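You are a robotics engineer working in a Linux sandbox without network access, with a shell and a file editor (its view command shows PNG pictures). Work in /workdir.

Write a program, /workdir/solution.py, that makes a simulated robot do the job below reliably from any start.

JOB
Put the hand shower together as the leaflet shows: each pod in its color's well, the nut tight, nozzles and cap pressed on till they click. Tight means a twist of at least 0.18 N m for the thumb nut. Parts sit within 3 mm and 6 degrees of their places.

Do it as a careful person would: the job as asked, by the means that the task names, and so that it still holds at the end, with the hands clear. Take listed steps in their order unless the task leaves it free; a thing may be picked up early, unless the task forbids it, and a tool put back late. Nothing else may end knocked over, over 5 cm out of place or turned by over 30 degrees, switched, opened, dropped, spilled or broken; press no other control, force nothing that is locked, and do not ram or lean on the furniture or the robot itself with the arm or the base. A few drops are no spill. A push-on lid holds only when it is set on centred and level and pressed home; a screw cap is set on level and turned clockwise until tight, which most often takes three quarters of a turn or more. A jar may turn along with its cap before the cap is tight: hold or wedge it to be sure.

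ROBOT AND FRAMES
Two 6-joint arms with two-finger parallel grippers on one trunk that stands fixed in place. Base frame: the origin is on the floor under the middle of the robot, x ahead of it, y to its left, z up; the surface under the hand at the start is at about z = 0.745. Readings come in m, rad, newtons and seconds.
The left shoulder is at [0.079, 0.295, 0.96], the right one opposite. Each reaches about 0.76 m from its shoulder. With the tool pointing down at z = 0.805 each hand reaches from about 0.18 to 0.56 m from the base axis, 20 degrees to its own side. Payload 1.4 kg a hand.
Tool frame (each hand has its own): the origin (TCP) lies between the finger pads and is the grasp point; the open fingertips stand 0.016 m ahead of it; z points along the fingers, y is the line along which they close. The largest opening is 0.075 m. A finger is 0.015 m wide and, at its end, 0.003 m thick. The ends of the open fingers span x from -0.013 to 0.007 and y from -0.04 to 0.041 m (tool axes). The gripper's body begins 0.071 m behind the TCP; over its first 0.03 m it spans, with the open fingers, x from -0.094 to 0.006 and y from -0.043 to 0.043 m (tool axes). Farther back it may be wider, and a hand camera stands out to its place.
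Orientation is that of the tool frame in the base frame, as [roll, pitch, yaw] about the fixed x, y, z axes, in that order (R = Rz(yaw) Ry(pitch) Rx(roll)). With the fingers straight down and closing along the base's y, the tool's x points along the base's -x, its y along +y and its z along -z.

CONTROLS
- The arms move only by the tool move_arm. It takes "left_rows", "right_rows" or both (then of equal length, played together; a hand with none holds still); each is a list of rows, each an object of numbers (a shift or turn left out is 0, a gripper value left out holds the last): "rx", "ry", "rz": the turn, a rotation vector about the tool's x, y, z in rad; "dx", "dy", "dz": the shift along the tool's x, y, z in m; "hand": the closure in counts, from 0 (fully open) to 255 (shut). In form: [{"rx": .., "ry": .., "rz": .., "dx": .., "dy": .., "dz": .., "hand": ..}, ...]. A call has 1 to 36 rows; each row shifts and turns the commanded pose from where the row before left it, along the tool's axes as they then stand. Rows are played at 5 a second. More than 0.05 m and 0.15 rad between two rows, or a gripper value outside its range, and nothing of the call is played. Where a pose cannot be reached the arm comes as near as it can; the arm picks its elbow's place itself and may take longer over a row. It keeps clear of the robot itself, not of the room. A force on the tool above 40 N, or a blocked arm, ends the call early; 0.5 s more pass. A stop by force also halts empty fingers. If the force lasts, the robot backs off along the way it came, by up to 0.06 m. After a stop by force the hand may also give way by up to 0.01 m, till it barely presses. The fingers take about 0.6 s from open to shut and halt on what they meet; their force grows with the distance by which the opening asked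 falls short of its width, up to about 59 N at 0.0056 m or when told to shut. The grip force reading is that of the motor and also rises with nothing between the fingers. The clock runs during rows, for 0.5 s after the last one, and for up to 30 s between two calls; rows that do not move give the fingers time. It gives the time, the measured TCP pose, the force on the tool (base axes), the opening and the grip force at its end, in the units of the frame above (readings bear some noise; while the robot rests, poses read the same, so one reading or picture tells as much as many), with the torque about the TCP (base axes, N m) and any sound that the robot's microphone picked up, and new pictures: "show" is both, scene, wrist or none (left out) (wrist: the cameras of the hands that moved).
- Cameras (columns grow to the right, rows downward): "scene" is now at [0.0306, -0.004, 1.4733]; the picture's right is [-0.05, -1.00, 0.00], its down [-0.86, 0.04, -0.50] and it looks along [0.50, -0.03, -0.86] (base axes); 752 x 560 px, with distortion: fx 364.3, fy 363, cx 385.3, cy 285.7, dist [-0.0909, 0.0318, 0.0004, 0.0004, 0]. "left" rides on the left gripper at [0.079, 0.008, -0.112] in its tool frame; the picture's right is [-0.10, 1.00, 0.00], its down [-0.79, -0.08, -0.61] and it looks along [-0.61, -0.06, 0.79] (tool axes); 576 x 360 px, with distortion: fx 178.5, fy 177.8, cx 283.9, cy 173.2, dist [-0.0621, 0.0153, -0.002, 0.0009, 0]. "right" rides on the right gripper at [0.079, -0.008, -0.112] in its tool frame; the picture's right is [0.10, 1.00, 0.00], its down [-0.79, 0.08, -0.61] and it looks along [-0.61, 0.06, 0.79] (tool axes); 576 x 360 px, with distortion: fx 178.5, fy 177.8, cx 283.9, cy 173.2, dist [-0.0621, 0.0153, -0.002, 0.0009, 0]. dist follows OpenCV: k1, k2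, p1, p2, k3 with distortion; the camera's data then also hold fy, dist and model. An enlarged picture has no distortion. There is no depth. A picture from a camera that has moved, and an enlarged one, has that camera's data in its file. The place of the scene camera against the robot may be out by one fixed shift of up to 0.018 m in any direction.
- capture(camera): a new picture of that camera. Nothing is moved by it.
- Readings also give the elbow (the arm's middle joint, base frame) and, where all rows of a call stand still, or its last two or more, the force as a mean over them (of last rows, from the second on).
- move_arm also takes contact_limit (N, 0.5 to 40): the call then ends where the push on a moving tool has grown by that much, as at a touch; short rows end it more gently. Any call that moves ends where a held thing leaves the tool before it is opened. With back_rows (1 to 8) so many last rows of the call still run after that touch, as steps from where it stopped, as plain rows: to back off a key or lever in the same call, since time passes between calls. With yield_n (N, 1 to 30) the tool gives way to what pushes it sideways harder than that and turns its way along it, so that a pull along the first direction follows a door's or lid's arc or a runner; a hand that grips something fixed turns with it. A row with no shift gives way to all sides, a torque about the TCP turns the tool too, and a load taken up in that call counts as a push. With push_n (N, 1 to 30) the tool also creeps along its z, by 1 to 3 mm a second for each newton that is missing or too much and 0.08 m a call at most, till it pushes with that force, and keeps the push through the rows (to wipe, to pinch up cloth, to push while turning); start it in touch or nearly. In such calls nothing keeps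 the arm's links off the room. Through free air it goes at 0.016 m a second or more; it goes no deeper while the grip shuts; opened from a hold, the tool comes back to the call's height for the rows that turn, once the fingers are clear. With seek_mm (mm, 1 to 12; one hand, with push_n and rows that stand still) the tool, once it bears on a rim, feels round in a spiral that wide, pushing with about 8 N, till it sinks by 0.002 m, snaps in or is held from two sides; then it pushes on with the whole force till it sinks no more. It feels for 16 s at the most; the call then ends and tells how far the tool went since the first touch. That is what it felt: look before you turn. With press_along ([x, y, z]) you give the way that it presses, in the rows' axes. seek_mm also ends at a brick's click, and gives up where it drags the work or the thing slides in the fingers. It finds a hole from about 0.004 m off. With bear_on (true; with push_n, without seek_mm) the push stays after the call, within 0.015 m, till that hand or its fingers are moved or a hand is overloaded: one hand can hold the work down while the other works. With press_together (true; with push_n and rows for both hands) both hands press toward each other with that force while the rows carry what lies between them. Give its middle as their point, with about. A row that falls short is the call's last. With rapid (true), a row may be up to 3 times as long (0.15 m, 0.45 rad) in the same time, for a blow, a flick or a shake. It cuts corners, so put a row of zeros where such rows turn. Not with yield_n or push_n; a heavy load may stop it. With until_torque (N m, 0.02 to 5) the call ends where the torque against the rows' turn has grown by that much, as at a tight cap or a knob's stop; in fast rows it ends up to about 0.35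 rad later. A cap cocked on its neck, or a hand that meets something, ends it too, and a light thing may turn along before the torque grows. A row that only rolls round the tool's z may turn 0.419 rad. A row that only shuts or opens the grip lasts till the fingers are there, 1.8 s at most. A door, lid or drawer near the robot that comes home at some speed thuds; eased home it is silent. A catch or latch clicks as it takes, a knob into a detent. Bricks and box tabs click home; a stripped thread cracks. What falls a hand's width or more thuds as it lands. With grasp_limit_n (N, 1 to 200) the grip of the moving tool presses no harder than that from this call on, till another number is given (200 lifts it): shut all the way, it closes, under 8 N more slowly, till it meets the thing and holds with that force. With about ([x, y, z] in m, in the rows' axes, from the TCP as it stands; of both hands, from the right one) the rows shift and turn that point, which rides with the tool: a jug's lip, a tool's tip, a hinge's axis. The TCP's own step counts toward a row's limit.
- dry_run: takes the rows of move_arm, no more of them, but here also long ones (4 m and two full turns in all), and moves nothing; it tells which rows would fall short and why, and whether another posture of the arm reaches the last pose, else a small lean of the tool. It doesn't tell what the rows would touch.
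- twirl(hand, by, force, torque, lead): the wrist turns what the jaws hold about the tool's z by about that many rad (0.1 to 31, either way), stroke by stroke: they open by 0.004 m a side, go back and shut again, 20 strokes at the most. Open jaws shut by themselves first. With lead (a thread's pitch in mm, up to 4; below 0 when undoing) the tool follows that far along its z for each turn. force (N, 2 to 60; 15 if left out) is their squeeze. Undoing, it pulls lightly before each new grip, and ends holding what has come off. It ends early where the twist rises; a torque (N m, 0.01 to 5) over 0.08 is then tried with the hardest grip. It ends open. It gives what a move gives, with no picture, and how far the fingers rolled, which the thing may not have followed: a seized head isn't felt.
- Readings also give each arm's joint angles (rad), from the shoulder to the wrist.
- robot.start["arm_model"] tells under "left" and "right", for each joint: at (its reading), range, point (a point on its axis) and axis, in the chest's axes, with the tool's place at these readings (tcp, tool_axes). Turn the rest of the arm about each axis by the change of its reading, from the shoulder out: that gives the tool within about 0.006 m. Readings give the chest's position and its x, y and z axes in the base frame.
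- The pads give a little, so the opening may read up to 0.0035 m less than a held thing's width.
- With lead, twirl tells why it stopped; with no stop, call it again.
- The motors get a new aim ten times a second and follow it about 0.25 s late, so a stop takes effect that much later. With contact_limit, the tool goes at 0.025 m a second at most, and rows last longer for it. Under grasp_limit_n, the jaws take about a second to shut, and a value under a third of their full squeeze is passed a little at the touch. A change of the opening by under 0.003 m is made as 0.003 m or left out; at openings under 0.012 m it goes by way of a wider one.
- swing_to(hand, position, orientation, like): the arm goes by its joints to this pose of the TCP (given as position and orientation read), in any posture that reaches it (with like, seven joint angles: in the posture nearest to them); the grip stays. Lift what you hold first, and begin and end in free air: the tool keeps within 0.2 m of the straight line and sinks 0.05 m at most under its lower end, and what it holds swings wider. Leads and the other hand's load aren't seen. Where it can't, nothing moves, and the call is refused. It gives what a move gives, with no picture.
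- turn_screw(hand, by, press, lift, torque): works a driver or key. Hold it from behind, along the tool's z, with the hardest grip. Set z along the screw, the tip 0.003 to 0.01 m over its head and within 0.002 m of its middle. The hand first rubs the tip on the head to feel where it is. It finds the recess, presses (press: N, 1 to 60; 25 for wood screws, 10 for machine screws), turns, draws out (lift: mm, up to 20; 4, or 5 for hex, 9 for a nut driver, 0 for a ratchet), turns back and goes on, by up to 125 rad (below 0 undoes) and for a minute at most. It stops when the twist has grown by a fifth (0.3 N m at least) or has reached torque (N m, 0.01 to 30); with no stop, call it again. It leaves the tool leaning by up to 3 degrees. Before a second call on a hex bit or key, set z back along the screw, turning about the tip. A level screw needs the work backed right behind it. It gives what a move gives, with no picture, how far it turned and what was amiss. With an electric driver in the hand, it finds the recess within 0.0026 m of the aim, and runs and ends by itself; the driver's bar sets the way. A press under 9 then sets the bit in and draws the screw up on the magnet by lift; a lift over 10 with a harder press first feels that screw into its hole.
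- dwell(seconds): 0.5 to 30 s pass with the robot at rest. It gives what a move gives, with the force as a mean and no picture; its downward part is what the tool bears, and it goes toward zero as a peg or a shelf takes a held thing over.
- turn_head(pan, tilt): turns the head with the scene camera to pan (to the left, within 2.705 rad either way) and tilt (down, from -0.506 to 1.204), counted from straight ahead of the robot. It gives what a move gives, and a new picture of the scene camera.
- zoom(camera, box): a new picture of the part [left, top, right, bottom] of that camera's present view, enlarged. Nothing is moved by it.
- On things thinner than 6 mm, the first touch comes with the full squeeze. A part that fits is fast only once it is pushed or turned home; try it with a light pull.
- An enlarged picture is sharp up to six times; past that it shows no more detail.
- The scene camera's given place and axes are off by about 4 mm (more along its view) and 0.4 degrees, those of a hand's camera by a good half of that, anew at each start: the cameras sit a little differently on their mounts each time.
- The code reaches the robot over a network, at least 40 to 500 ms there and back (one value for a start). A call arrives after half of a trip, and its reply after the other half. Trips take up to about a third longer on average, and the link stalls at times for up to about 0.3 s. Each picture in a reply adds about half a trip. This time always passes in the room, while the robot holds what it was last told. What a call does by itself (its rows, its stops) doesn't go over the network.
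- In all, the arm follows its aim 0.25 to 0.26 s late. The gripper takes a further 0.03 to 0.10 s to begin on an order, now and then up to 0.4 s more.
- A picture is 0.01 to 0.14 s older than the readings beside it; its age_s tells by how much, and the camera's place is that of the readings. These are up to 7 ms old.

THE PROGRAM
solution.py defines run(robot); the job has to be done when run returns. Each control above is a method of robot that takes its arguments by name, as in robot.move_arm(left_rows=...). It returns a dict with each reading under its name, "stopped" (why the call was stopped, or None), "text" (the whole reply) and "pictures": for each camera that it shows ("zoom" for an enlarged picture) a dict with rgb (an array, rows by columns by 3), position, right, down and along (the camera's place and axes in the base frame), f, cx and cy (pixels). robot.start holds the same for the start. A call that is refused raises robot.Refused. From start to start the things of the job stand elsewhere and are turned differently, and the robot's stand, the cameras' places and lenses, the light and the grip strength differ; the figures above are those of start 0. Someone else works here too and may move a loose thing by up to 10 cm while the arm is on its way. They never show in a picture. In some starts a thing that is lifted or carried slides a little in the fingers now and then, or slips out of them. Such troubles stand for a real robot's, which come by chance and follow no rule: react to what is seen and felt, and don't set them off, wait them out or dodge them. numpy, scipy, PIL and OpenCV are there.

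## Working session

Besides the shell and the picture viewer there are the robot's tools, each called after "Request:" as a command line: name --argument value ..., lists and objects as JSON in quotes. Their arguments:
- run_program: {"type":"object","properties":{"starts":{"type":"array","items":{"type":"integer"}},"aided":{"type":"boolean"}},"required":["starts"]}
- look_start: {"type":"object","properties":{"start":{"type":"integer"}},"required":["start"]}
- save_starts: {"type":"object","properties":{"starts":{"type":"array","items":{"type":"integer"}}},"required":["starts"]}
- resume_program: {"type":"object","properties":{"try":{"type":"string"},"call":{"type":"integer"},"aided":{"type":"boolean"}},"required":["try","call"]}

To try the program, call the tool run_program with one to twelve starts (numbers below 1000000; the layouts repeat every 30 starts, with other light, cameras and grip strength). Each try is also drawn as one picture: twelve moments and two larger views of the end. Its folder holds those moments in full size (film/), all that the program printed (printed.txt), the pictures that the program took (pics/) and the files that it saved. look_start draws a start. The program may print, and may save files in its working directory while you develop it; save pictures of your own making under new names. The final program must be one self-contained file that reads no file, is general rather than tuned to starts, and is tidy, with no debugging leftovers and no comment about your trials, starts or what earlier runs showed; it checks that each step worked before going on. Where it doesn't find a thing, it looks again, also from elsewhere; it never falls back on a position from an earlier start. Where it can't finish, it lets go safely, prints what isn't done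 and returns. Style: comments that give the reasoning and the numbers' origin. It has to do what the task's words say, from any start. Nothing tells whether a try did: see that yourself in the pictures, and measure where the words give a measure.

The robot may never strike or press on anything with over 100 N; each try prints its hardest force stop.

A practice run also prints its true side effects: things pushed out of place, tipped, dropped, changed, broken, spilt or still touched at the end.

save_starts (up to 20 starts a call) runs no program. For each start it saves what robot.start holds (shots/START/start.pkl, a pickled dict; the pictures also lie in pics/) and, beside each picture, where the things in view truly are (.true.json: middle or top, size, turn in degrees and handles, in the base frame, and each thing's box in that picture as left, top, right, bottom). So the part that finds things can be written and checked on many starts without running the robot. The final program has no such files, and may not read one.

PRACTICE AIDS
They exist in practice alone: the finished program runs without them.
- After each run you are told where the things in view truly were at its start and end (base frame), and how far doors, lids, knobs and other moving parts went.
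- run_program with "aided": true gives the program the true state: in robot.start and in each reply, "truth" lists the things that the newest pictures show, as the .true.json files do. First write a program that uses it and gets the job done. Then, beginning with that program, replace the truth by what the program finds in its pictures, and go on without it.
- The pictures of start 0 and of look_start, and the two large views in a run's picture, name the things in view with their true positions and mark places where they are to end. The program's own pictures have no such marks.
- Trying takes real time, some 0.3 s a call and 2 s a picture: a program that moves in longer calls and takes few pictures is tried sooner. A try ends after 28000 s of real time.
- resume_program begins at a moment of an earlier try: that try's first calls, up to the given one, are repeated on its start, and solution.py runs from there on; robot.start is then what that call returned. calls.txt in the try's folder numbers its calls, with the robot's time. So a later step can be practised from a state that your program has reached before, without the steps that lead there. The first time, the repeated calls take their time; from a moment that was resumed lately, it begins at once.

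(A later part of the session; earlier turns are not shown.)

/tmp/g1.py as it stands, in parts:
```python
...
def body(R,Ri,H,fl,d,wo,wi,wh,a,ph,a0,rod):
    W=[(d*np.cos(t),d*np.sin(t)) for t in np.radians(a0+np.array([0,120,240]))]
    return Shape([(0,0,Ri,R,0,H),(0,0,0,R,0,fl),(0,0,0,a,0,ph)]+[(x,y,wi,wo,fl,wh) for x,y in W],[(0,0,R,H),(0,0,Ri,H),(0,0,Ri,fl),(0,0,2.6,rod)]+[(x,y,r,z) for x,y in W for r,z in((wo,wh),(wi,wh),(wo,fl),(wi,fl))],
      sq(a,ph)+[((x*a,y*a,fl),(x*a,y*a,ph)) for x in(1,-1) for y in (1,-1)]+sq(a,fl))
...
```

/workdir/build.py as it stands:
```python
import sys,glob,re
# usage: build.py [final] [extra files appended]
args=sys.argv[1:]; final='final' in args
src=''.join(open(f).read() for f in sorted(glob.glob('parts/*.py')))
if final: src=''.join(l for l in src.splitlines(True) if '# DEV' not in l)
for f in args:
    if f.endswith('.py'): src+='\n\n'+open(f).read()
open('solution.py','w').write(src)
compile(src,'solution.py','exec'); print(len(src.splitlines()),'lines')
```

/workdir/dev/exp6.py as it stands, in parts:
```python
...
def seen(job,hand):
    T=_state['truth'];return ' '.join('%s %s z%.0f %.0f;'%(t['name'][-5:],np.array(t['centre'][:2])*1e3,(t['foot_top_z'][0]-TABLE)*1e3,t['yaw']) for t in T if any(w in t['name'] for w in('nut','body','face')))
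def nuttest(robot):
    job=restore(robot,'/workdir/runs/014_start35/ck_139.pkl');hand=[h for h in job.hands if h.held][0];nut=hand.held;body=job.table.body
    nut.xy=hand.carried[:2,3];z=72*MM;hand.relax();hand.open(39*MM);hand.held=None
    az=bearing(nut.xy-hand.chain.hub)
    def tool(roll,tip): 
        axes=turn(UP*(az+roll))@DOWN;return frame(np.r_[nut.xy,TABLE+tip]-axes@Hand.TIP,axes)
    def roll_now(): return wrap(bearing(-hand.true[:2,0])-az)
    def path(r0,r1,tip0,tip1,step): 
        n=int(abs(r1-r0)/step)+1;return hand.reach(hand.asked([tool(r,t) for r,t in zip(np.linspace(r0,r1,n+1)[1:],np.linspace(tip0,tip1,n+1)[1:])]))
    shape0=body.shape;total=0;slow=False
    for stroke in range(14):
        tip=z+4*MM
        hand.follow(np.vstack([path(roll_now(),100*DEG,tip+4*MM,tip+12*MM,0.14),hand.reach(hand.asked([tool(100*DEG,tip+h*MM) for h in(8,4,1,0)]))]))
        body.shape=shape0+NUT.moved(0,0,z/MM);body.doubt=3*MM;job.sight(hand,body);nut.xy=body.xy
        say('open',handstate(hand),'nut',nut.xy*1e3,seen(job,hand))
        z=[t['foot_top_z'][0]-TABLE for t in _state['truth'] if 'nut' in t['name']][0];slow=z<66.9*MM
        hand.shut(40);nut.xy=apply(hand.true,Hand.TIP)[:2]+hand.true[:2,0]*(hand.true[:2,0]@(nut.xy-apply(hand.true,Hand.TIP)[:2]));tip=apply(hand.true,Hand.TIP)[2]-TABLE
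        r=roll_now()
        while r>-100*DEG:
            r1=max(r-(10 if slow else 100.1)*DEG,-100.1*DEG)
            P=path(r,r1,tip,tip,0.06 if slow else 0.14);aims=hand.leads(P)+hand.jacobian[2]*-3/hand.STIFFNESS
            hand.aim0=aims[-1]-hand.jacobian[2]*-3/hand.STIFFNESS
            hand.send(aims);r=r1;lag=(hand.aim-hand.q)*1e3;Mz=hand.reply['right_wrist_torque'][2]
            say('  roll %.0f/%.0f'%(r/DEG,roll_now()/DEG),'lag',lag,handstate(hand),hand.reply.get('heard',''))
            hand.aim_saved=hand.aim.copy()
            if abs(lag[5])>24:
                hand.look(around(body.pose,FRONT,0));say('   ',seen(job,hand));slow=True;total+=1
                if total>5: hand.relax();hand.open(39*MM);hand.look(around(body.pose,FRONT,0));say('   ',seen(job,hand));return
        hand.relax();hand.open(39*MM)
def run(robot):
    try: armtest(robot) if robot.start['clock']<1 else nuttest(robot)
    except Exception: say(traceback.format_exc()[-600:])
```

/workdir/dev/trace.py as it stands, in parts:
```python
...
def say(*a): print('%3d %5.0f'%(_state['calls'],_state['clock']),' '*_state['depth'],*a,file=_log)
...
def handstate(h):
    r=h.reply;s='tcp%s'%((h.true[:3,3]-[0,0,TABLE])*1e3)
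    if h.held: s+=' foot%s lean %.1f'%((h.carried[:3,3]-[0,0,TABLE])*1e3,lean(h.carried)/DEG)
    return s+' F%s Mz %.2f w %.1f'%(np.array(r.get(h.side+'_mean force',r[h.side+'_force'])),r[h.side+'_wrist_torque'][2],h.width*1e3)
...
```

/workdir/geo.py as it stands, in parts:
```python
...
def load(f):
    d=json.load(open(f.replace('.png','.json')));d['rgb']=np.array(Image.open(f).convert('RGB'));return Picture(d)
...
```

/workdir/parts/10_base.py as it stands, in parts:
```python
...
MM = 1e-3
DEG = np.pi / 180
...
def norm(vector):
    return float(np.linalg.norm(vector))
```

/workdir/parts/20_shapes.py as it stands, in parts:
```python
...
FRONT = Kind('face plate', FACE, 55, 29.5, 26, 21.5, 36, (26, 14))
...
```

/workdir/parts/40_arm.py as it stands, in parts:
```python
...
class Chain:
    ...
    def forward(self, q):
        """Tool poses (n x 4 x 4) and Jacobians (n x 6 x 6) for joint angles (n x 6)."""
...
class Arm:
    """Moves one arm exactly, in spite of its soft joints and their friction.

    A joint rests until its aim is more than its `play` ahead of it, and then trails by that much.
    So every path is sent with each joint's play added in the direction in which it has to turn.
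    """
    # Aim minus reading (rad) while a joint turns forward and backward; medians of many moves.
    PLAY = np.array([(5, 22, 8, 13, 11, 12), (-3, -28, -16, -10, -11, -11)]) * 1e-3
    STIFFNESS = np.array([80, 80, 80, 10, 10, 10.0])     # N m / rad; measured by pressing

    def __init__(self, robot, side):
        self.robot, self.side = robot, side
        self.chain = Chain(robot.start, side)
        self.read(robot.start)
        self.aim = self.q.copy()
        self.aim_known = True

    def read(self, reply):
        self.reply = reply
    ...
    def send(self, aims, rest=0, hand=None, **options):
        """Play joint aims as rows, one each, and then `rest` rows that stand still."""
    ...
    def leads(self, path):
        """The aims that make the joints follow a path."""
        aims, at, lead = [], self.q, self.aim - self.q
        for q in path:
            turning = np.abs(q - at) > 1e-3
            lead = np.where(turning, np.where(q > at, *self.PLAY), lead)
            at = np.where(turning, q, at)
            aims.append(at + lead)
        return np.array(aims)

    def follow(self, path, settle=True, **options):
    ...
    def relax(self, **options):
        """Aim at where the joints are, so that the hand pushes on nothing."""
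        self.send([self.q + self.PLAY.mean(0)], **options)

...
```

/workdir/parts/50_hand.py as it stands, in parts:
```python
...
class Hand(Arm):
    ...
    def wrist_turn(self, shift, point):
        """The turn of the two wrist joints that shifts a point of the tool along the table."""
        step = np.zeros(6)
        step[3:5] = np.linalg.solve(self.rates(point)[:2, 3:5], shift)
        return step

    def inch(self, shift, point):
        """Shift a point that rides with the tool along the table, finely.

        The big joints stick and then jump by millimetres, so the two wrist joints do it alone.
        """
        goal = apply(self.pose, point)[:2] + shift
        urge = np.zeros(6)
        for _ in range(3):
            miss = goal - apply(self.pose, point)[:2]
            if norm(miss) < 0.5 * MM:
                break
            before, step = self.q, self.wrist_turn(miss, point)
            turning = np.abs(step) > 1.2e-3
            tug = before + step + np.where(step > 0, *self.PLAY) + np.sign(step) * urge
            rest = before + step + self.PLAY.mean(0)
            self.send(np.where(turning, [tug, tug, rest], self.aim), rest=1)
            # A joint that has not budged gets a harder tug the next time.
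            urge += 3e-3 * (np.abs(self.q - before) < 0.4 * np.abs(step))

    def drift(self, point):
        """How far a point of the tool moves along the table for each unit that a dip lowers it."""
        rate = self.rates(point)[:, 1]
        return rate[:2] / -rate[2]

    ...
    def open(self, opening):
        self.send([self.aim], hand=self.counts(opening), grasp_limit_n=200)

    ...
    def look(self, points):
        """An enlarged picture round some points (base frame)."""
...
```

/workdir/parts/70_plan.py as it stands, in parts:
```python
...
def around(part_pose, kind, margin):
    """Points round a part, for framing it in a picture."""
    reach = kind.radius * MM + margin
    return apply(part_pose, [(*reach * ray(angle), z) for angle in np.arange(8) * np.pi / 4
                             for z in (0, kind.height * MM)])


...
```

Request:
run_program --starts '[35,37]' --aided true

```text
start 35: the program ran to its end; ended at 314 s after 122 calls; force stops 0; side effects: none; picture: runs/016_start35/film.png
truly, at the start (base frame, m): hand shower body middle [0.466, -0.054, 0.783], turned -99.0 degrees; white filter pod middle [0.358, 0.397, 0.758], turned 104.0 degrees; black filter pod middle [0.262, -0.125, 0.758], turned 135.0 degrees; orange filter pod middle [0.272, 0.378, 0.758], turned -178.0 degrees; spacer ring middle [0.277, 0.124, 0.754], turned 126.0 degrees; spreader plate middle [0.383, 0.272, 0.754], turned 6.0 degrees; rotor middle [0.574, 0.266, 0.752], turned 173.0 degrees; face plate middle [0.544, -0.451, 0.76], turned 84.0 degrees; spray nozzle middle [0.317, -0.047, 0.754], turned 175.0 degrees; spray nozzle middle [0.436, 0.146, 0.754], turned -12.0 degrees; spray nozzle middle [0.327, -0.192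, 0.754], turned -35.0 degrees; spray nozzle middle [0.243, -0.429, 0.754], turned -73.0 degrees; thumb nut middle [0.378, -0.222, 0.754], turned 83.0 degrees; center cap middle [0.301, -0.252, 0.752], turned -120.0 degrees; leaflet middle [0.667, -0.038, 0.878], turned -92.0 degrees
truly, at the end (base frame, m): hand shower body middle [0.466, -0.054, 0.783], turned -99.0 degrees; white filter pod middle [0.358, 0.397, 0.758], turned 104.0 degrees; black filter pod middle [0.262, -0.125, 0.758], turned 135.0 degrees; orange filter pod middle [0.272, 0.378, 0.758], turned -178.0 degrees; spacer ring middle [0.277, 0.124, 0.754], turned 126.0 degrees; spreader plate middle [0.383, 0.272, 0.754], turned 6.0 degrees; rotor middle [0.574, 0.266, 0.752], turned 173.0 degrees; face plate middle [0.544, -0.451, 0.76], turned 84.0 degrees; spray nozzle middle [0.317, -0.047, 0.754], turned 175.0 degrees; spray nozzle middle [0.436, 0.146, 0.754], turned -12.0 degrees; spray nozzle middle [0.327, -0.192, 0.754], turned -35.0 degrees; spray nozzle middle [0.243, -0.429, 0.754], turned -73.0 degrees; thumb nut middle [0.378, -0.222, 0.754], turned 83.0 degrees; center cap middle [0.301, -0.252, 0.752], turned -120.0 degrees; leaflet middle [0.667, -0.038, 0.878], turned -92.0 degrees; glass shade middle [0.32, -0.695, 0.775], turned -73.0 degrees

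start 37: the program ran to its end; ended at 312 s after 122 calls; force stops 0; side effects: none; picture: runs/016_start37/film.png
truly, at the start (base frame, m): hand shower body middle [0.498, -0.218, 0.783], turned -88.0 degrees; white filter pod middle [0.571, 0.184, 0.758], turned 135.0 degrees; black filter pod middle [0.387, 0.183, 0.758], turned 178.0 degrees; orange filter pod middle [0.41, 0.1, 0.758], turned 76.0 degrees; spacer ring middle [0.543, 0.023, 0.754], turned 122.0 degrees; spreader plate middle [0.425, 0.295, 0.754], turned 103.0 degrees; rotor middle [0.336, -0.029, 0.752], turned -24.0 degrees; face plate middle [0.41, -0.475, 0.76], turned -133.0 degrees; spray nozzle middle [0.342, 0.109, 0.754], turned -178.0 degrees; spray nozzle middle [0.283, -0.102, 0.754], turned -37.0 degrees; spray nozzle middle [0.653, -0.376, 0.754], turned -86.0 degrees; spray nozzle middle [0.587, -0.218, 0.754], turned 82.0 degrees; thumb nut middle [0.405, -0.18, 0.754], turned -27.0 degrees; center cap middle [0.306, -0.268, 0.752], turned -137.0 degrees
truly, at the end (base frame, m): hand shower body middle [0.498, -0.218, 0.783], turned -88.0 degrees; black filter pod middle [0.387, 0.183, 0.758], turned 178.0 degrees; orange filter pod middle [0.41, 0.1, 0.758], turned 76.0 degrees; spacer ring middle [0.543, 0.023, 0.754], turned 122.0 degrees; spreader plate middle [0.425, 0.295, 0.754], turned 103.0 degrees; rotor middle [0.336, -0.029, 0.752], turned -24.0 degrees; face plate middle [0.41, -0.475, 0.76], turned -133.0 degrees; spray nozzle middle [0.342, 0.109, 0.754], turned -178.0 degrees; spray nozzle middle [0.283, -0.102, 0.754], turned -37.0 degrees; spray nozzle middle [0.653, -0.376, 0.754], turned -86.0 degrees; spray nozzle middle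 [0.587, -0.218, 0.754], turned 82.0 degrees; thumb nut middle [0.405, -0.18, 0.754], turned -27.0 degrees; center cap middle [0.306, -0.268, 0.752], turned -137.0 degrees; glass shade middle [0.37, -0.795, 0.775], turned -73.0 degrees; leaflet middle [0.791, -0.078, 0.878], turned -85.0 degrees
```

Request:
resume_program --try "014_start35" --call 139 --aided true

```text
start 35: the program ran to its end; ended at 303 s after 39 calls; force stops 0; side effects: none; picture: runs/017_start35/film.png
truly, at the start (base frame, m): hand shower body middle [0.466, -0.054, 0.783], turned -99.0 degrees; white filter pod middle [0.358, 0.397, 0.758], turned 104.0 degrees; black filter pod middle [0.262, -0.125, 0.758], turned 135.0 degrees; orange filter pod middle [0.272, 0.378, 0.758], turned -178.0 degrees; spacer ring middle [0.277, 0.124, 0.754], turned 126.0 degrees; spreader plate middle [0.383, 0.272, 0.754], turned 6.0 degrees; rotor middle [0.574, 0.266, 0.752], turned 173.0 degrees; face plate middle [0.544, -0.451, 0.76], turned 84.0 degrees; spray nozzle middle [0.317, -0.047, 0.754], turned 175.0 degrees; spray nozzle middle [0.436, 0.146, 0.754], turned -12.0 degrees; spray nozzle middle [0.327, -0.192, 0.754], turned -35.0 degrees; spray nozzle middle [0.243, -0.429, 0.754], turned -73.0 degrees; thumb nut middle [0.378, -0.222, 0.754], turned 83.0 degrees; center cap middle [0.301, -0.252, 0.752], turned -120.0 degrees; leaflet middle [0.667, -0.038, 0.878], turned -92.0 degrees
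truly, at the end (base frame, m): hand shower body middle [0.375, -0.033, 0.783], turned -88.0 degrees; white filter pod middle [0.358, 0.397, 0.758], turned 104.0 degrees; black filter pod middle [0.262, -0.125, 0.758], turned 135.0 degrees; orange filter pod middle [0.272, 0.378, 0.758], turned -178.0 degrees; spacer ring middle [0.371, 0.041, 0.771], turned 129.0 degrees; spreader plate middle [0.383, 0.272, 0.754], turned 6.0 degrees; rotor middle [0.574, 0.266, 0.752], turned 173.0 degrees; face plate middle [0.372, 0.041, 0.796], turned -178.0 degrees; spray nozzle middle [0.317, -0.047, 0.754], turned 175.0 degrees; spray nozzle middle [0.436, 0.146, 0.754], turned -12.0 degrees; spray nozzle middle [0.327, -0.192, 0.754], turned -35.0 degrees; spray nozzle middle [0.243, -0.429, 0.754], turned -73.0 degrees; thumb nut middle [0.372, 0.041, 0.825], turned 48.0 degrees; center cap middle [0.301, -0.252, 0.752], turned -120.0 degrees; leaflet middle [0.667, -0.038, 0.878], turned -92.0 degrees
```

```bash
cd /workdir; grep -v "measure\|shut" runs/017_start35/log.txt | cut -c1-230; cat > /tmp/a.py <<'EOF'
import pickle,numpy as np
np.set_printoptions(precision=1,suppress=True,linewidth=220,floatmode='fixed')
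for r in('016_start35','016_start37'):
    L=pickle.load(open(f'runs/{r}/log.pkl','rb'));print(r)
    for m in('B1','B2','C1','C2','D1','D2'):
        l=[d for d in L if d['m']==m];E=np.array([d['q']-d['T'] for d in l]);X=np.array([d['J'][:3]@(d['q']-d['T']) for d in l])
        W=np.array([d['J'][:2,3:5]@(d['q']-d['T'])[3:5] for d in l])
        print(m,'mean',E.mean(0)[:5]*1e3,'sd',E.std(0)[:5]*1e3,'xyz sd',X.std(0)*1e3,'wrist sd %.2f'%(np.sqrt(W.var(0).sum())*1e3),'creep',np.sqrt(np.mean([(d['q']-d['q1'])**2 for d in l],0))[:5]*1e3)
EOF
./py /tmp/a.py
```

```text
  5   249  open tcp[366.2  50.7  89.0] F[-0.9 -0.6 -1.2] Mz 0.03 w 39.6 nut [366.9  49.2]  body [382.0 -35.0] z0 -84; plate [374.0  39.0] z36 -175; b nut [374.0  39.0] z72 59;
  7   255    roll -0/2 lag [ -4.2  42.9 -24.6  35.2 -22.2  40.1] tcp[367.2  48.3  86.4] F[-1.6 -3.2  2.1] Mz 0.03 w 26.2 
  8   255       body [378.0 -34.0] z0 -86; plate [373.0  41.0] z36 -177; b nut [373.0  40.0] z72 -40;
  9   257    roll -10/-9 lag [ -2.6 -10.4  11.4  -5.0 -18.0  27.6] tcp[368.8  49.9  88.0] F[4.0 3.3 4.1] Mz 0.09 w 26.2 
 10   257       body [378.0 -34.0] z0 -86; plate [373.0  41.0] z36 -177; b nut [373.0  40.0] z72 -50;
 11   259    roll -20/-20 lag [-2.2 -5.0  1.4  3.2 10.4 18.9] tcp[369.6  48.9  87.8] F[4.2 3.4 2.8] Mz 0.08 w 26.2 
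 12   260    roll -30/-29 lag [-2.5 -0.9 -5.3 10.5 -6.4 21.5] tcp[369.3  49.2  88.0] F[4.8 4.5 4.0] Mz 0.07 w 26.2 
 13   262    roll -40/-39 lag [-4.0 -5.9  5.1  4.0 -8.3 21.3] tcp[369.4  49.2  88.2] F[4.1 3.4 4.2] Mz 0.06 w 26.2 
 14   264    roll -50/-50 lag [-2.8 -5.2  5.3  4.7 -7.0 16.7] tcp[369.8  48.8  88.6] F[4.6 3.6 3.3] Mz 0.05 w 26.2 
 15   265    roll -60/-59 lag [ -3.0 -14.5  22.7  -7.0  -6.1  23.9] tcp[370.1  48.6  88.7] F[3.6 2.4 3.2] Mz 0.05 w 26.2 
 16   266    roll -70/-70 lag [-2.1 -9.4 14.7  0.9 -5.7 19.7] tcp[370.4  48.2  89.0] F[3.2 2.7 2.5] Mz 0.05 w 26.2 
 17   268    roll -80/-80 lag [-2.2 -6.7 11.3  5.9 -6.1 15.3] tcp[370.4  48.0  89.3] F[4.8 3.5 3.2] Mz 0.01 w 26.2 
 18   270    roll -90/-90 lag [-2.0 -3.8  6.8 11.9 -6.1 15.7] tcp[370.0  47.8  89.5] F[4.0 3.2 2.8] Mz 0.04 w 26.2 
 19   271    roll -100/-100 lag [-2.6 -5.7 10.9 10.5 -5.8 16.1] tcp[369.5  48.0  89.7] F[3.6 4.2 2.3] Mz 0.07 w 26.2 
 23   281  open tcp[362.7  49.7  89.5] F[-0.8 -1.6  0.3] Mz 0.00 w 39.2 nut [365.8  50.9]  body [377.0 -34.0] z0 -86; plate [373.0  41.0] z36 -177; b nut [373.0  40.0] z71 -141;
 25   287    roll 0/2 lag [ -4.7  49.7 -35.7  45.7 -27.7  41.3] tcp[366.6  49.0  87.1] F[-1.7 -3.3  1.7] Mz 0.06 w 26.6 
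 26   287       body [375.0 -33.0] z0 -88; plate [372.0  41.0] z36 -178; b nut [372.0  41.0] z71 119;
 27   289    roll -10/-9 lag [ -3.1  -0.7  -6.3  10.8 -18.5  17.3] tcp[368.4  50.2  88.3] F[5.1 4.3 3.6] Mz 0.05 w 26.6 
 28   291    roll -20/-19 lag [ -3.5  -8.7   9.2   0.5 -18.1  19.8] tcp[368.9  50.1  88.4] F[4.2 2.5 2.5] Mz 0.05 w 26.6 
 29   292    roll -30/-29 lag [ -4.5 -11.9  16.6  -4.1 -18.6  26.2] tcp[369.2  49.9  88.6] F[3.6 3.8 3.7] Mz 0.04 w 26.6 
 30   292       body [375.0 -33.0] z0 -88; plate [372.0  41.0] z36 -178; b nut [372.0  41.0] z71 89;
 31   294    roll -40/-39 lag [ -4.5 -12.3  18.1  -3.9 -18.3  27.6] tcp[369.5  49.6  88.7] F[3.4 2.6 3.8] Mz 0.06 w 26.6 
 32   294       body [375.0 -33.0] z0 -88; plate [372.0  41.0] z36 -178; b nut [372.0  41.0] z71 79;
 33   296    roll -50/-49 lag [ -3.1  -9.7  14.3   0.1 -16.3  19.2] tcp[369.8  49.3  88.9] F[4.5 4.1 3.8] Mz 0.06 w 26.6 
 34   298    roll -60/-59 lag [ -2.5  -9.4  14.4   2.3 -13.2  23.5] tcp[369.9  49.0  89.1] F[4.5 2.1 3.3] Mz 0.09 w 26.6 
 35   299    roll -70/-69 lag [ -3.1 -12.3  20.7  -0.5 -12.5  26.7] tcp[369.8  49.0  89.3] F[2.5 1.7 3.4] Mz -0.01 w 26.6 
 36   299       body [375.0 -33.0] z0 -88; plate [372.0  41.0] z36 -178; b nut [372.0  41.0] z71 49;
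 39   302       body [375.0 -33.0] z0 -88; plate [372.0  41.0] z36 -178; b nut [372.0  41.0] z71 48;
016_start35
B1 mean [ 2.2  1.4 -3.2 -5.6 -5.4] sd [1.1 3.8 3.3 5.6 1.5] xyz sd [1.2 1.2 1.5] wrist sd 1.37 creep [0.1 0.5 1.0 0.5 0.0]
B2 mean [ 1.9  1.1 -2.7 -5.6 -6.2] sd [1.0 4.2 3.4 5.0 1.2] xyz sd [1.0 1.1 1.3] wrist sd 1.22 creep [0.1 0.4 0.9 0.7 0.0]
C1 mean [ 1.8  0.9 -1.8 -1.9 -0.7] sd [0.9 3.8 3.3 4.1 1.3] xyz sd [0.7 0.7 1.4] wrist sd 1.00 creep [0.1 0.5 0.9 0.8 0.0]
C2 mean [ 1.8  0.6 -1.8 -2.3 -1.3] sd [1.5 4.0 3.1 4.0 0.9] xyz sd [0.8 0.7 1.4] wrist sd 0.97 creep [0.3 0.5 0.9 0.7 0.7]
D1 mean [ 1.4 -0.2  1.9 -4.2  0.1] sd [0.9 2.6 4.1 4.0 0.7] xyz sd [0.5 0.5 0.8] wrist sd 0.96 creep [0.1 0.3 0.6 0.5 0.0]
D2 mean [ 1.9  2.0 -1.8 -3.3 -0.2] sd [0.8 2.8 5.0 3.9 1.0] xyz sd [0.9 0.8 1.7] wrist sd 0.95 creep [0.1 0.5 0.8 0.7 0.0]
016_start37
B1 mean [ 0.4  5.2 -8.6 -4.1 -5.2] sd [2.5 3.2 3.3 5.3 0.9] xyz sd [1.1 1.5 1.7] wrist sd 1.29 creep [0.1 0.7 1.1 0.8 0.0]
B2 mean [ 0.8  5.0 -8.3 -3.5 -6.6] sd [2.6 4.5 2.9 5.4 1.6] xyz sd [1.0 1.3 1.8] wrist sd 1.33 creep [0.1 0.5 0.9 0.8 0.0]
C1 mean [ 0.6  5.3 -8.1 -0.8 -0.9] sd [2.5 4.1 3.4 4.4 1.5] xyz sd [1.2 0.9 2.0] wrist sd 1.08 creep [0.1 0.8 1.2 0.9 0.0]
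C2 mean [ 0.8  5.3 -8.7 -1.0 -0.6] sd [2.3 3.8 3.0 5.1 1.1] xyz sd [1.0 1.0 1.9] wrist sd 1.24 creep [0.1 0.5 0.9 0.8 0.0]
D1 mean [ 1.1  4.8 -3.8 -3.7 -0.5] sd [1.3 2.7 6.1 6.7 1.2] xyz sd [0.8 0.7 1.7] wrist sd 1.61 creep [0.1 0.8 1.3 1.1 0.0]
D2 mean [ 0.5  7.6 -9.1 -0.5 -1.4] sd [1.7 4.5 4.8 4.2 1.2] xyz sd [0.6 1.1 1.7] wrist sd 1.02 creep [0.2 0.6 1.0 1.1 0.0]
```

```bash
cd /workdir && cat > /tmp/a.py <<'EOF'
import pickle,numpy as np
np.set_printoptions(precision=1,suppress=True,linewidth=220,floatmode='fixed',sign=' ')
for r in('016_start35',):
    L=pickle.load(open(f'runs/{r}/log.pkl','rb'));q0=np.mean([d['T'] for d in L],0)
    for d in L[:18]: print(d['m'],'T',(d['T']-q0)[:5]*1e3,'q',(d['q']-q0)[:5]*1e3)
for r in('016_start35','016_start37'):
    L=pickle.load(open(f'runs/{r}/log.pkl','rb'));q0=np.mean([d['T'] for d in L],0)
    rad=L[0]['J'][:2,3]/np.linalg.norm(L[0]['J'][:2,3]);tan=np.array([-rad[1],rad[0]])
    X=np.array([np.array([rad,tan])@d['J'][:2]@(d['q']-d['T']) for d in L]).reshape(10,6,2)*1e3
    print(r,'radial');print(X[...,0].T);print('tang sd',X[...,1].std(0))
EOF
./py /tmp/a.py
```

```text
B1 T [ 0.1 -0.1  0.2  8.6 -3.0] q [  1.0   2.3  -5.3  14.9 -10.9]
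B2 T [ 0.1 -0.1  0.2 -9.8  5.8] q [ 1.3  0.9 -2.8 -8.2  1.2]
C1 T [ 0.1 -0.1  0.2 -1.3 -6.6] q [ 1.0  2.0 -4.3  4.2 -5.9]
C2 T [ 0.1 -0.1  0.2 -4.8  0.4] q [ 1.9  0.6 -2.9 -1.8 -0.9]
D1 T [ 3.8  2.2  0.7 -4.9 -6.1] q [ 5.2  1.6  1.7 -3.4 -5.9]
D2 T [ 0.2 -3.9  1.7  5.1  3.0] q [ 1.8 -1.0  2.7  4.7  2.7]
B1 T [ 0.1 -0.1  0.2 -9.2  3.5] q [  2.1  -1.3   2.5 -10.3  -2.9]
B2 T [ 0.1 -0.1  0.2 -0.2  0.9] q [ 2.2  0.7 -0.8  1.5 -4.4]
C1 T [ 0.1 -0.1  0.2  5.3 -5.4] q [ 1.8 -0.6  1.6  5.4 -5.9]
C2 T [ 0.1 -0.1  0.2  6.8  8.3] q [ 1.0 -1.2  0.6  7.0  6.2]
D1 T [-1.7 -5.0  2.0  4.0  7.4] q [-1.6 -4.8  2.6  2.1  7.7]
D2 T [-2.2  1.3  3.9  8.9 -6.3] q [-2.0 -1.5 -3.5  5.4 -7.9]
B1 T [ 0.1 -0.1  0.2 -9.9  4.2] q [  0.5  -0.6  -5.6 -13.3   1.2]
B2 T [ 0.1 -0.1  0.2 -5.5  6.1] q [  0.2  -0.6  -5.6 -13.3   1.2]
C1 T [ 0.1 -0.1  0.2 -7.1 -1.8] q [ 0.6 -0.3 -5.0 -6.3 -0.9]
C2 T [  0.1  -0.1   0.2 -10.3  -4.0] q [ -0.2  -1.3  -3.4 -10.4  -5.9]
D1 T [-3.0  1.3 -1.2  4.1  3.8] q [-3.7  1.8 -5.5  5.6  2.7]
D2 T [ 3.1  1.2  4.0 -3.6  1.6] q [ 5.5  2.3 -3.3 -0.1  2.7]
016_start35 radial
[[ 0.2  0.2 -2.5 -1.0 -1.7 -4.3 -2.1 -1.6 -3.7 -4.4]
 [-0.4  0.2 -3.6 -1.6 -1.7 -2.6 -0.9 -1.8 -3.4 -4.2]
 [ 0.3  0.4 -1.3 -0.8 -0.6 -1.5 -0.6 -1.0 -0.7 -2.6]
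 [-0.1  0.0 -1.2 -0.8 -0.1 -2.6 -1.5 -0.6 -0.4 -2.7]
 [ 0.6 -0.3 -0.8 -0.1 -1.0  0.2 -1.0 -1.0 -0.1 -1.2]
 [ 0.5 -3.2 -1.1  0.9 -2.4 -1.1 -1.9 -0.8 -1.6 -0.4]]
tang sd [ 0.6  0.5  0.5  0.5  0.4  0.3]
016_start37 radial
[[-2.5 -3.6 -0.0 -2.2 -2.2 -4.2 -1.3 -5.2 -5.0 -2.6]
 [-1.6 -1.4 -1.2 -2.7 -1.4 -3.2 -3.0 -5.0 -4.4 -2.9]
 [-1.5 -2.3 -0.6 -0.7 -0.2 -3.5 -2.6 -2.7 -1.9 -3.2]
 [-1.6 -3.1  0.4 -1.5 -1.2 -3.3 -3.2 -3.0 -1.8 -3.0]
 [-1.8 -1.2  0.3 -0.7 -0.8 -3.2 -2.4 -2.0 -0.9 -2.0]
 [-1.0 -1.6 -2.7 -0.3 -1.0 -1.0 -3.2 -3.2 -1.5 -3.2]]
tang sd [ 1.0  1.1  1.1  0.9  0.5  0.6]
```

```bash
cd /workdir && python3 - <<'EOF'
p='parts/50_hand.py';s=open(p).read()
a=s.index('    def inch(');b=s.index('    def drift(')
s=s[:a]+'''    def inch(self, shift, point):
        """Shift a point that rides with the tool along the table, to about half a millimetre.

        The big joints stick and then jump by millimetres, so the two wrist joints do it alone.
        A dying shake leaves them in the middle of their play.
        """
        wrist = np.array([0, 0, 0, 1, 1, 0])
        middle = np.where(wrist, self.q + self.wrist_turn(shift, point) + self.PLAY.mean(0), self.aim)
        shake = np.linspace(32e-3, 7e-3, 11) * (-1) ** np.arange(11)
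        self.send([*middle + np.outer(shake, wrist), middle], rest=1)

'''+s[b:]
open(p,'w').write(s)
p='parts/40_arm.py';s=open(p).read()
s=s.replace('''        return np.array(aims)
''','''        speed = np.gradient([self.q, *path, path[-1]], axis=0)[1:-1]
        speed[-1] = 0
        return aims + speed * self.SLUGGISH
''').replace('''    def __init__(self, robot, side):
        self.robot, self.side = robot, side
''','''    SLUGGISH = np.array([0, 0, 0, 0.45, 0.45, 0.45])     # rows by which the soft joints trail the rest

    def __init__(self, robot, side):
        self.robot, self.side = robot, side
''').replace("measured by pressing\n\n    SLUG","measured by pressing\n    SLUG")
open(p,'w').write(s)
p='dev/exp6.py';s=open(p).read()
a=s.index("        r=roll_now()");b=s.index("def run(")
s=s[:a]+'''        r=roll_now();down=hand.jacobian[2]*-DOWNF/hand.STIFFNESS;first=True
        while r>-100*DEG:
            r1=max(r-(12 if slow else 201)*DEG,-100.1*DEG)
            P=path(r,r1,tip,tip,0.06 if slow else (0.13,0.09)[stroke%2])
            if not first: hand.aim=hand.aim-down
            aims=hand.leads(P)
            if not first: hand.aim=hand.aim+down
            first=False
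            J=hand.chain.forward(P)[1];aims=aims+J[:,2]*-DOWNF/hand.STIFFNESS;down=J[-1,2]*-DOWNF/hand.STIFFNESS
            hand.send(aims,rest=1,**({} if slow else dict(until_torque=0.2)));r=r1;lag=(hand.aim-hand.q)*1e3;Mz=hand.reply['right_wrist_torque'][2]
            say('  roll %.0f/%.0f'%(r/DEG,roll_now()/DEG),'lag',lag,handstate(hand),hand.reply.get('heard',''))
            if not hand.aim_known: r=roll_now();first=True;hand.aim_known=True
            if Mz>0.16:
                hand.look(around(body.pose,FRONT,0));say('   ',seen(job,hand));slow=True;total+=1
                if total>6: hand.relax();hand.open(39*MM);hand.look(around(body.pose,FRONT,0));say('   ',seen(job,hand));return
        hand.relax();hand.open(39*MM)
DOWNF=7
'''+s[b:]
s=s.replace("slow=z<66.9*MM","slow=z<66.5*MM or (z<67.5*MM and last<67.5*MM);last=z").replace("total=0;slow","total=0;last=1;slow").replace("range(14)","range(16)")
open(p,'w').write(s)
EOF
python3 build.py dev/trace.py dev/exp6.py
```

```text
1476 lines
```

Request:
resume_program --try "014_start35" --call 139 --aided true

```text
start 35: the program ran to its end; ended at 540 s after 121 calls; force stops 0; side effects: none; picture: runs/018_start35/film.png
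truly, at the start (base frame, m): hand shower body middle [0.466, -0.054, 0.783], turned -99.0 degrees; white filter pod middle [0.358, 0.397, 0.758], turned 104.0 degrees; black filter pod middle [0.262, -0.125, 0.758], turned 135.0 degrees; orange filter pod middle [0.272, 0.378, 0.758], turned -178.0 degrees; spacer ring middle [0.277, 0.124, 0.754], turned 126.0 degrees; spreader plate middle [0.383, 0.272, 0.754], turned 6.0 degrees; rotor middle [0.574, 0.266, 0.752], turned 173.0 degrees; face plate middle [0.544, -0.451, 0.76], turned 84.0 degrees; spray nozzle middle [0.317, -0.047, 0.754], turned 175.0 degrees; spray nozzle middle [0.436, 0.146, 0.754], turned -12.0 degrees; spray nozzle middle [0.327, -0.192, 0.754], turned -35.0 degrees; spray nozzle middle [0.243, -0.429, 0.754], turned -73.0 degrees; thumb nut middle [0.378, -0.222, 0.754], turned 83.0 degrees; center cap middle [0.301, -0.252, 0.752], turned -120.0 degrees; leaflet middle [0.667, -0.038, 0.878], turned -92.0 degrees
truly, at the end (base frame, m): hand shower body middle [0.337, -0.031, 0.783], turned -117.0 degrees; white filter pod middle [0.358, 0.397, 0.758], turned 104.0 degrees; black filter pod middle [0.26, -0.125, 0.758], turned 136.0 degrees; orange filter pod middle [0.272, 0.378, 0.758], turned -178.0 degrees; spacer ring middle [0.371, 0.035, 0.771], turned 100.0 degrees; spreader plate middle [0.383, 0.272, 0.754], turned 6.0 degrees; rotor middle [0.574, 0.266, 0.752], turned 173.0 degrees; face plate middle [0.371, 0.035, 0.796], turned 152.0 degrees; spray nozzle middle [0.305, -0.042, 0.754], turned 179.0 degrees; spray nozzle middle [0.436, 0.146, 0.754], turned -12.0 degrees; spray nozzle middle [0.243, -0.429, 0.754], turned -73.0 degrees; thumb nut middle [0.371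, 0.035, 0.82], turned 1.0 degrees; leaflet middle [0.667, -0.038, 0.878], turned -92.0 degrees
```

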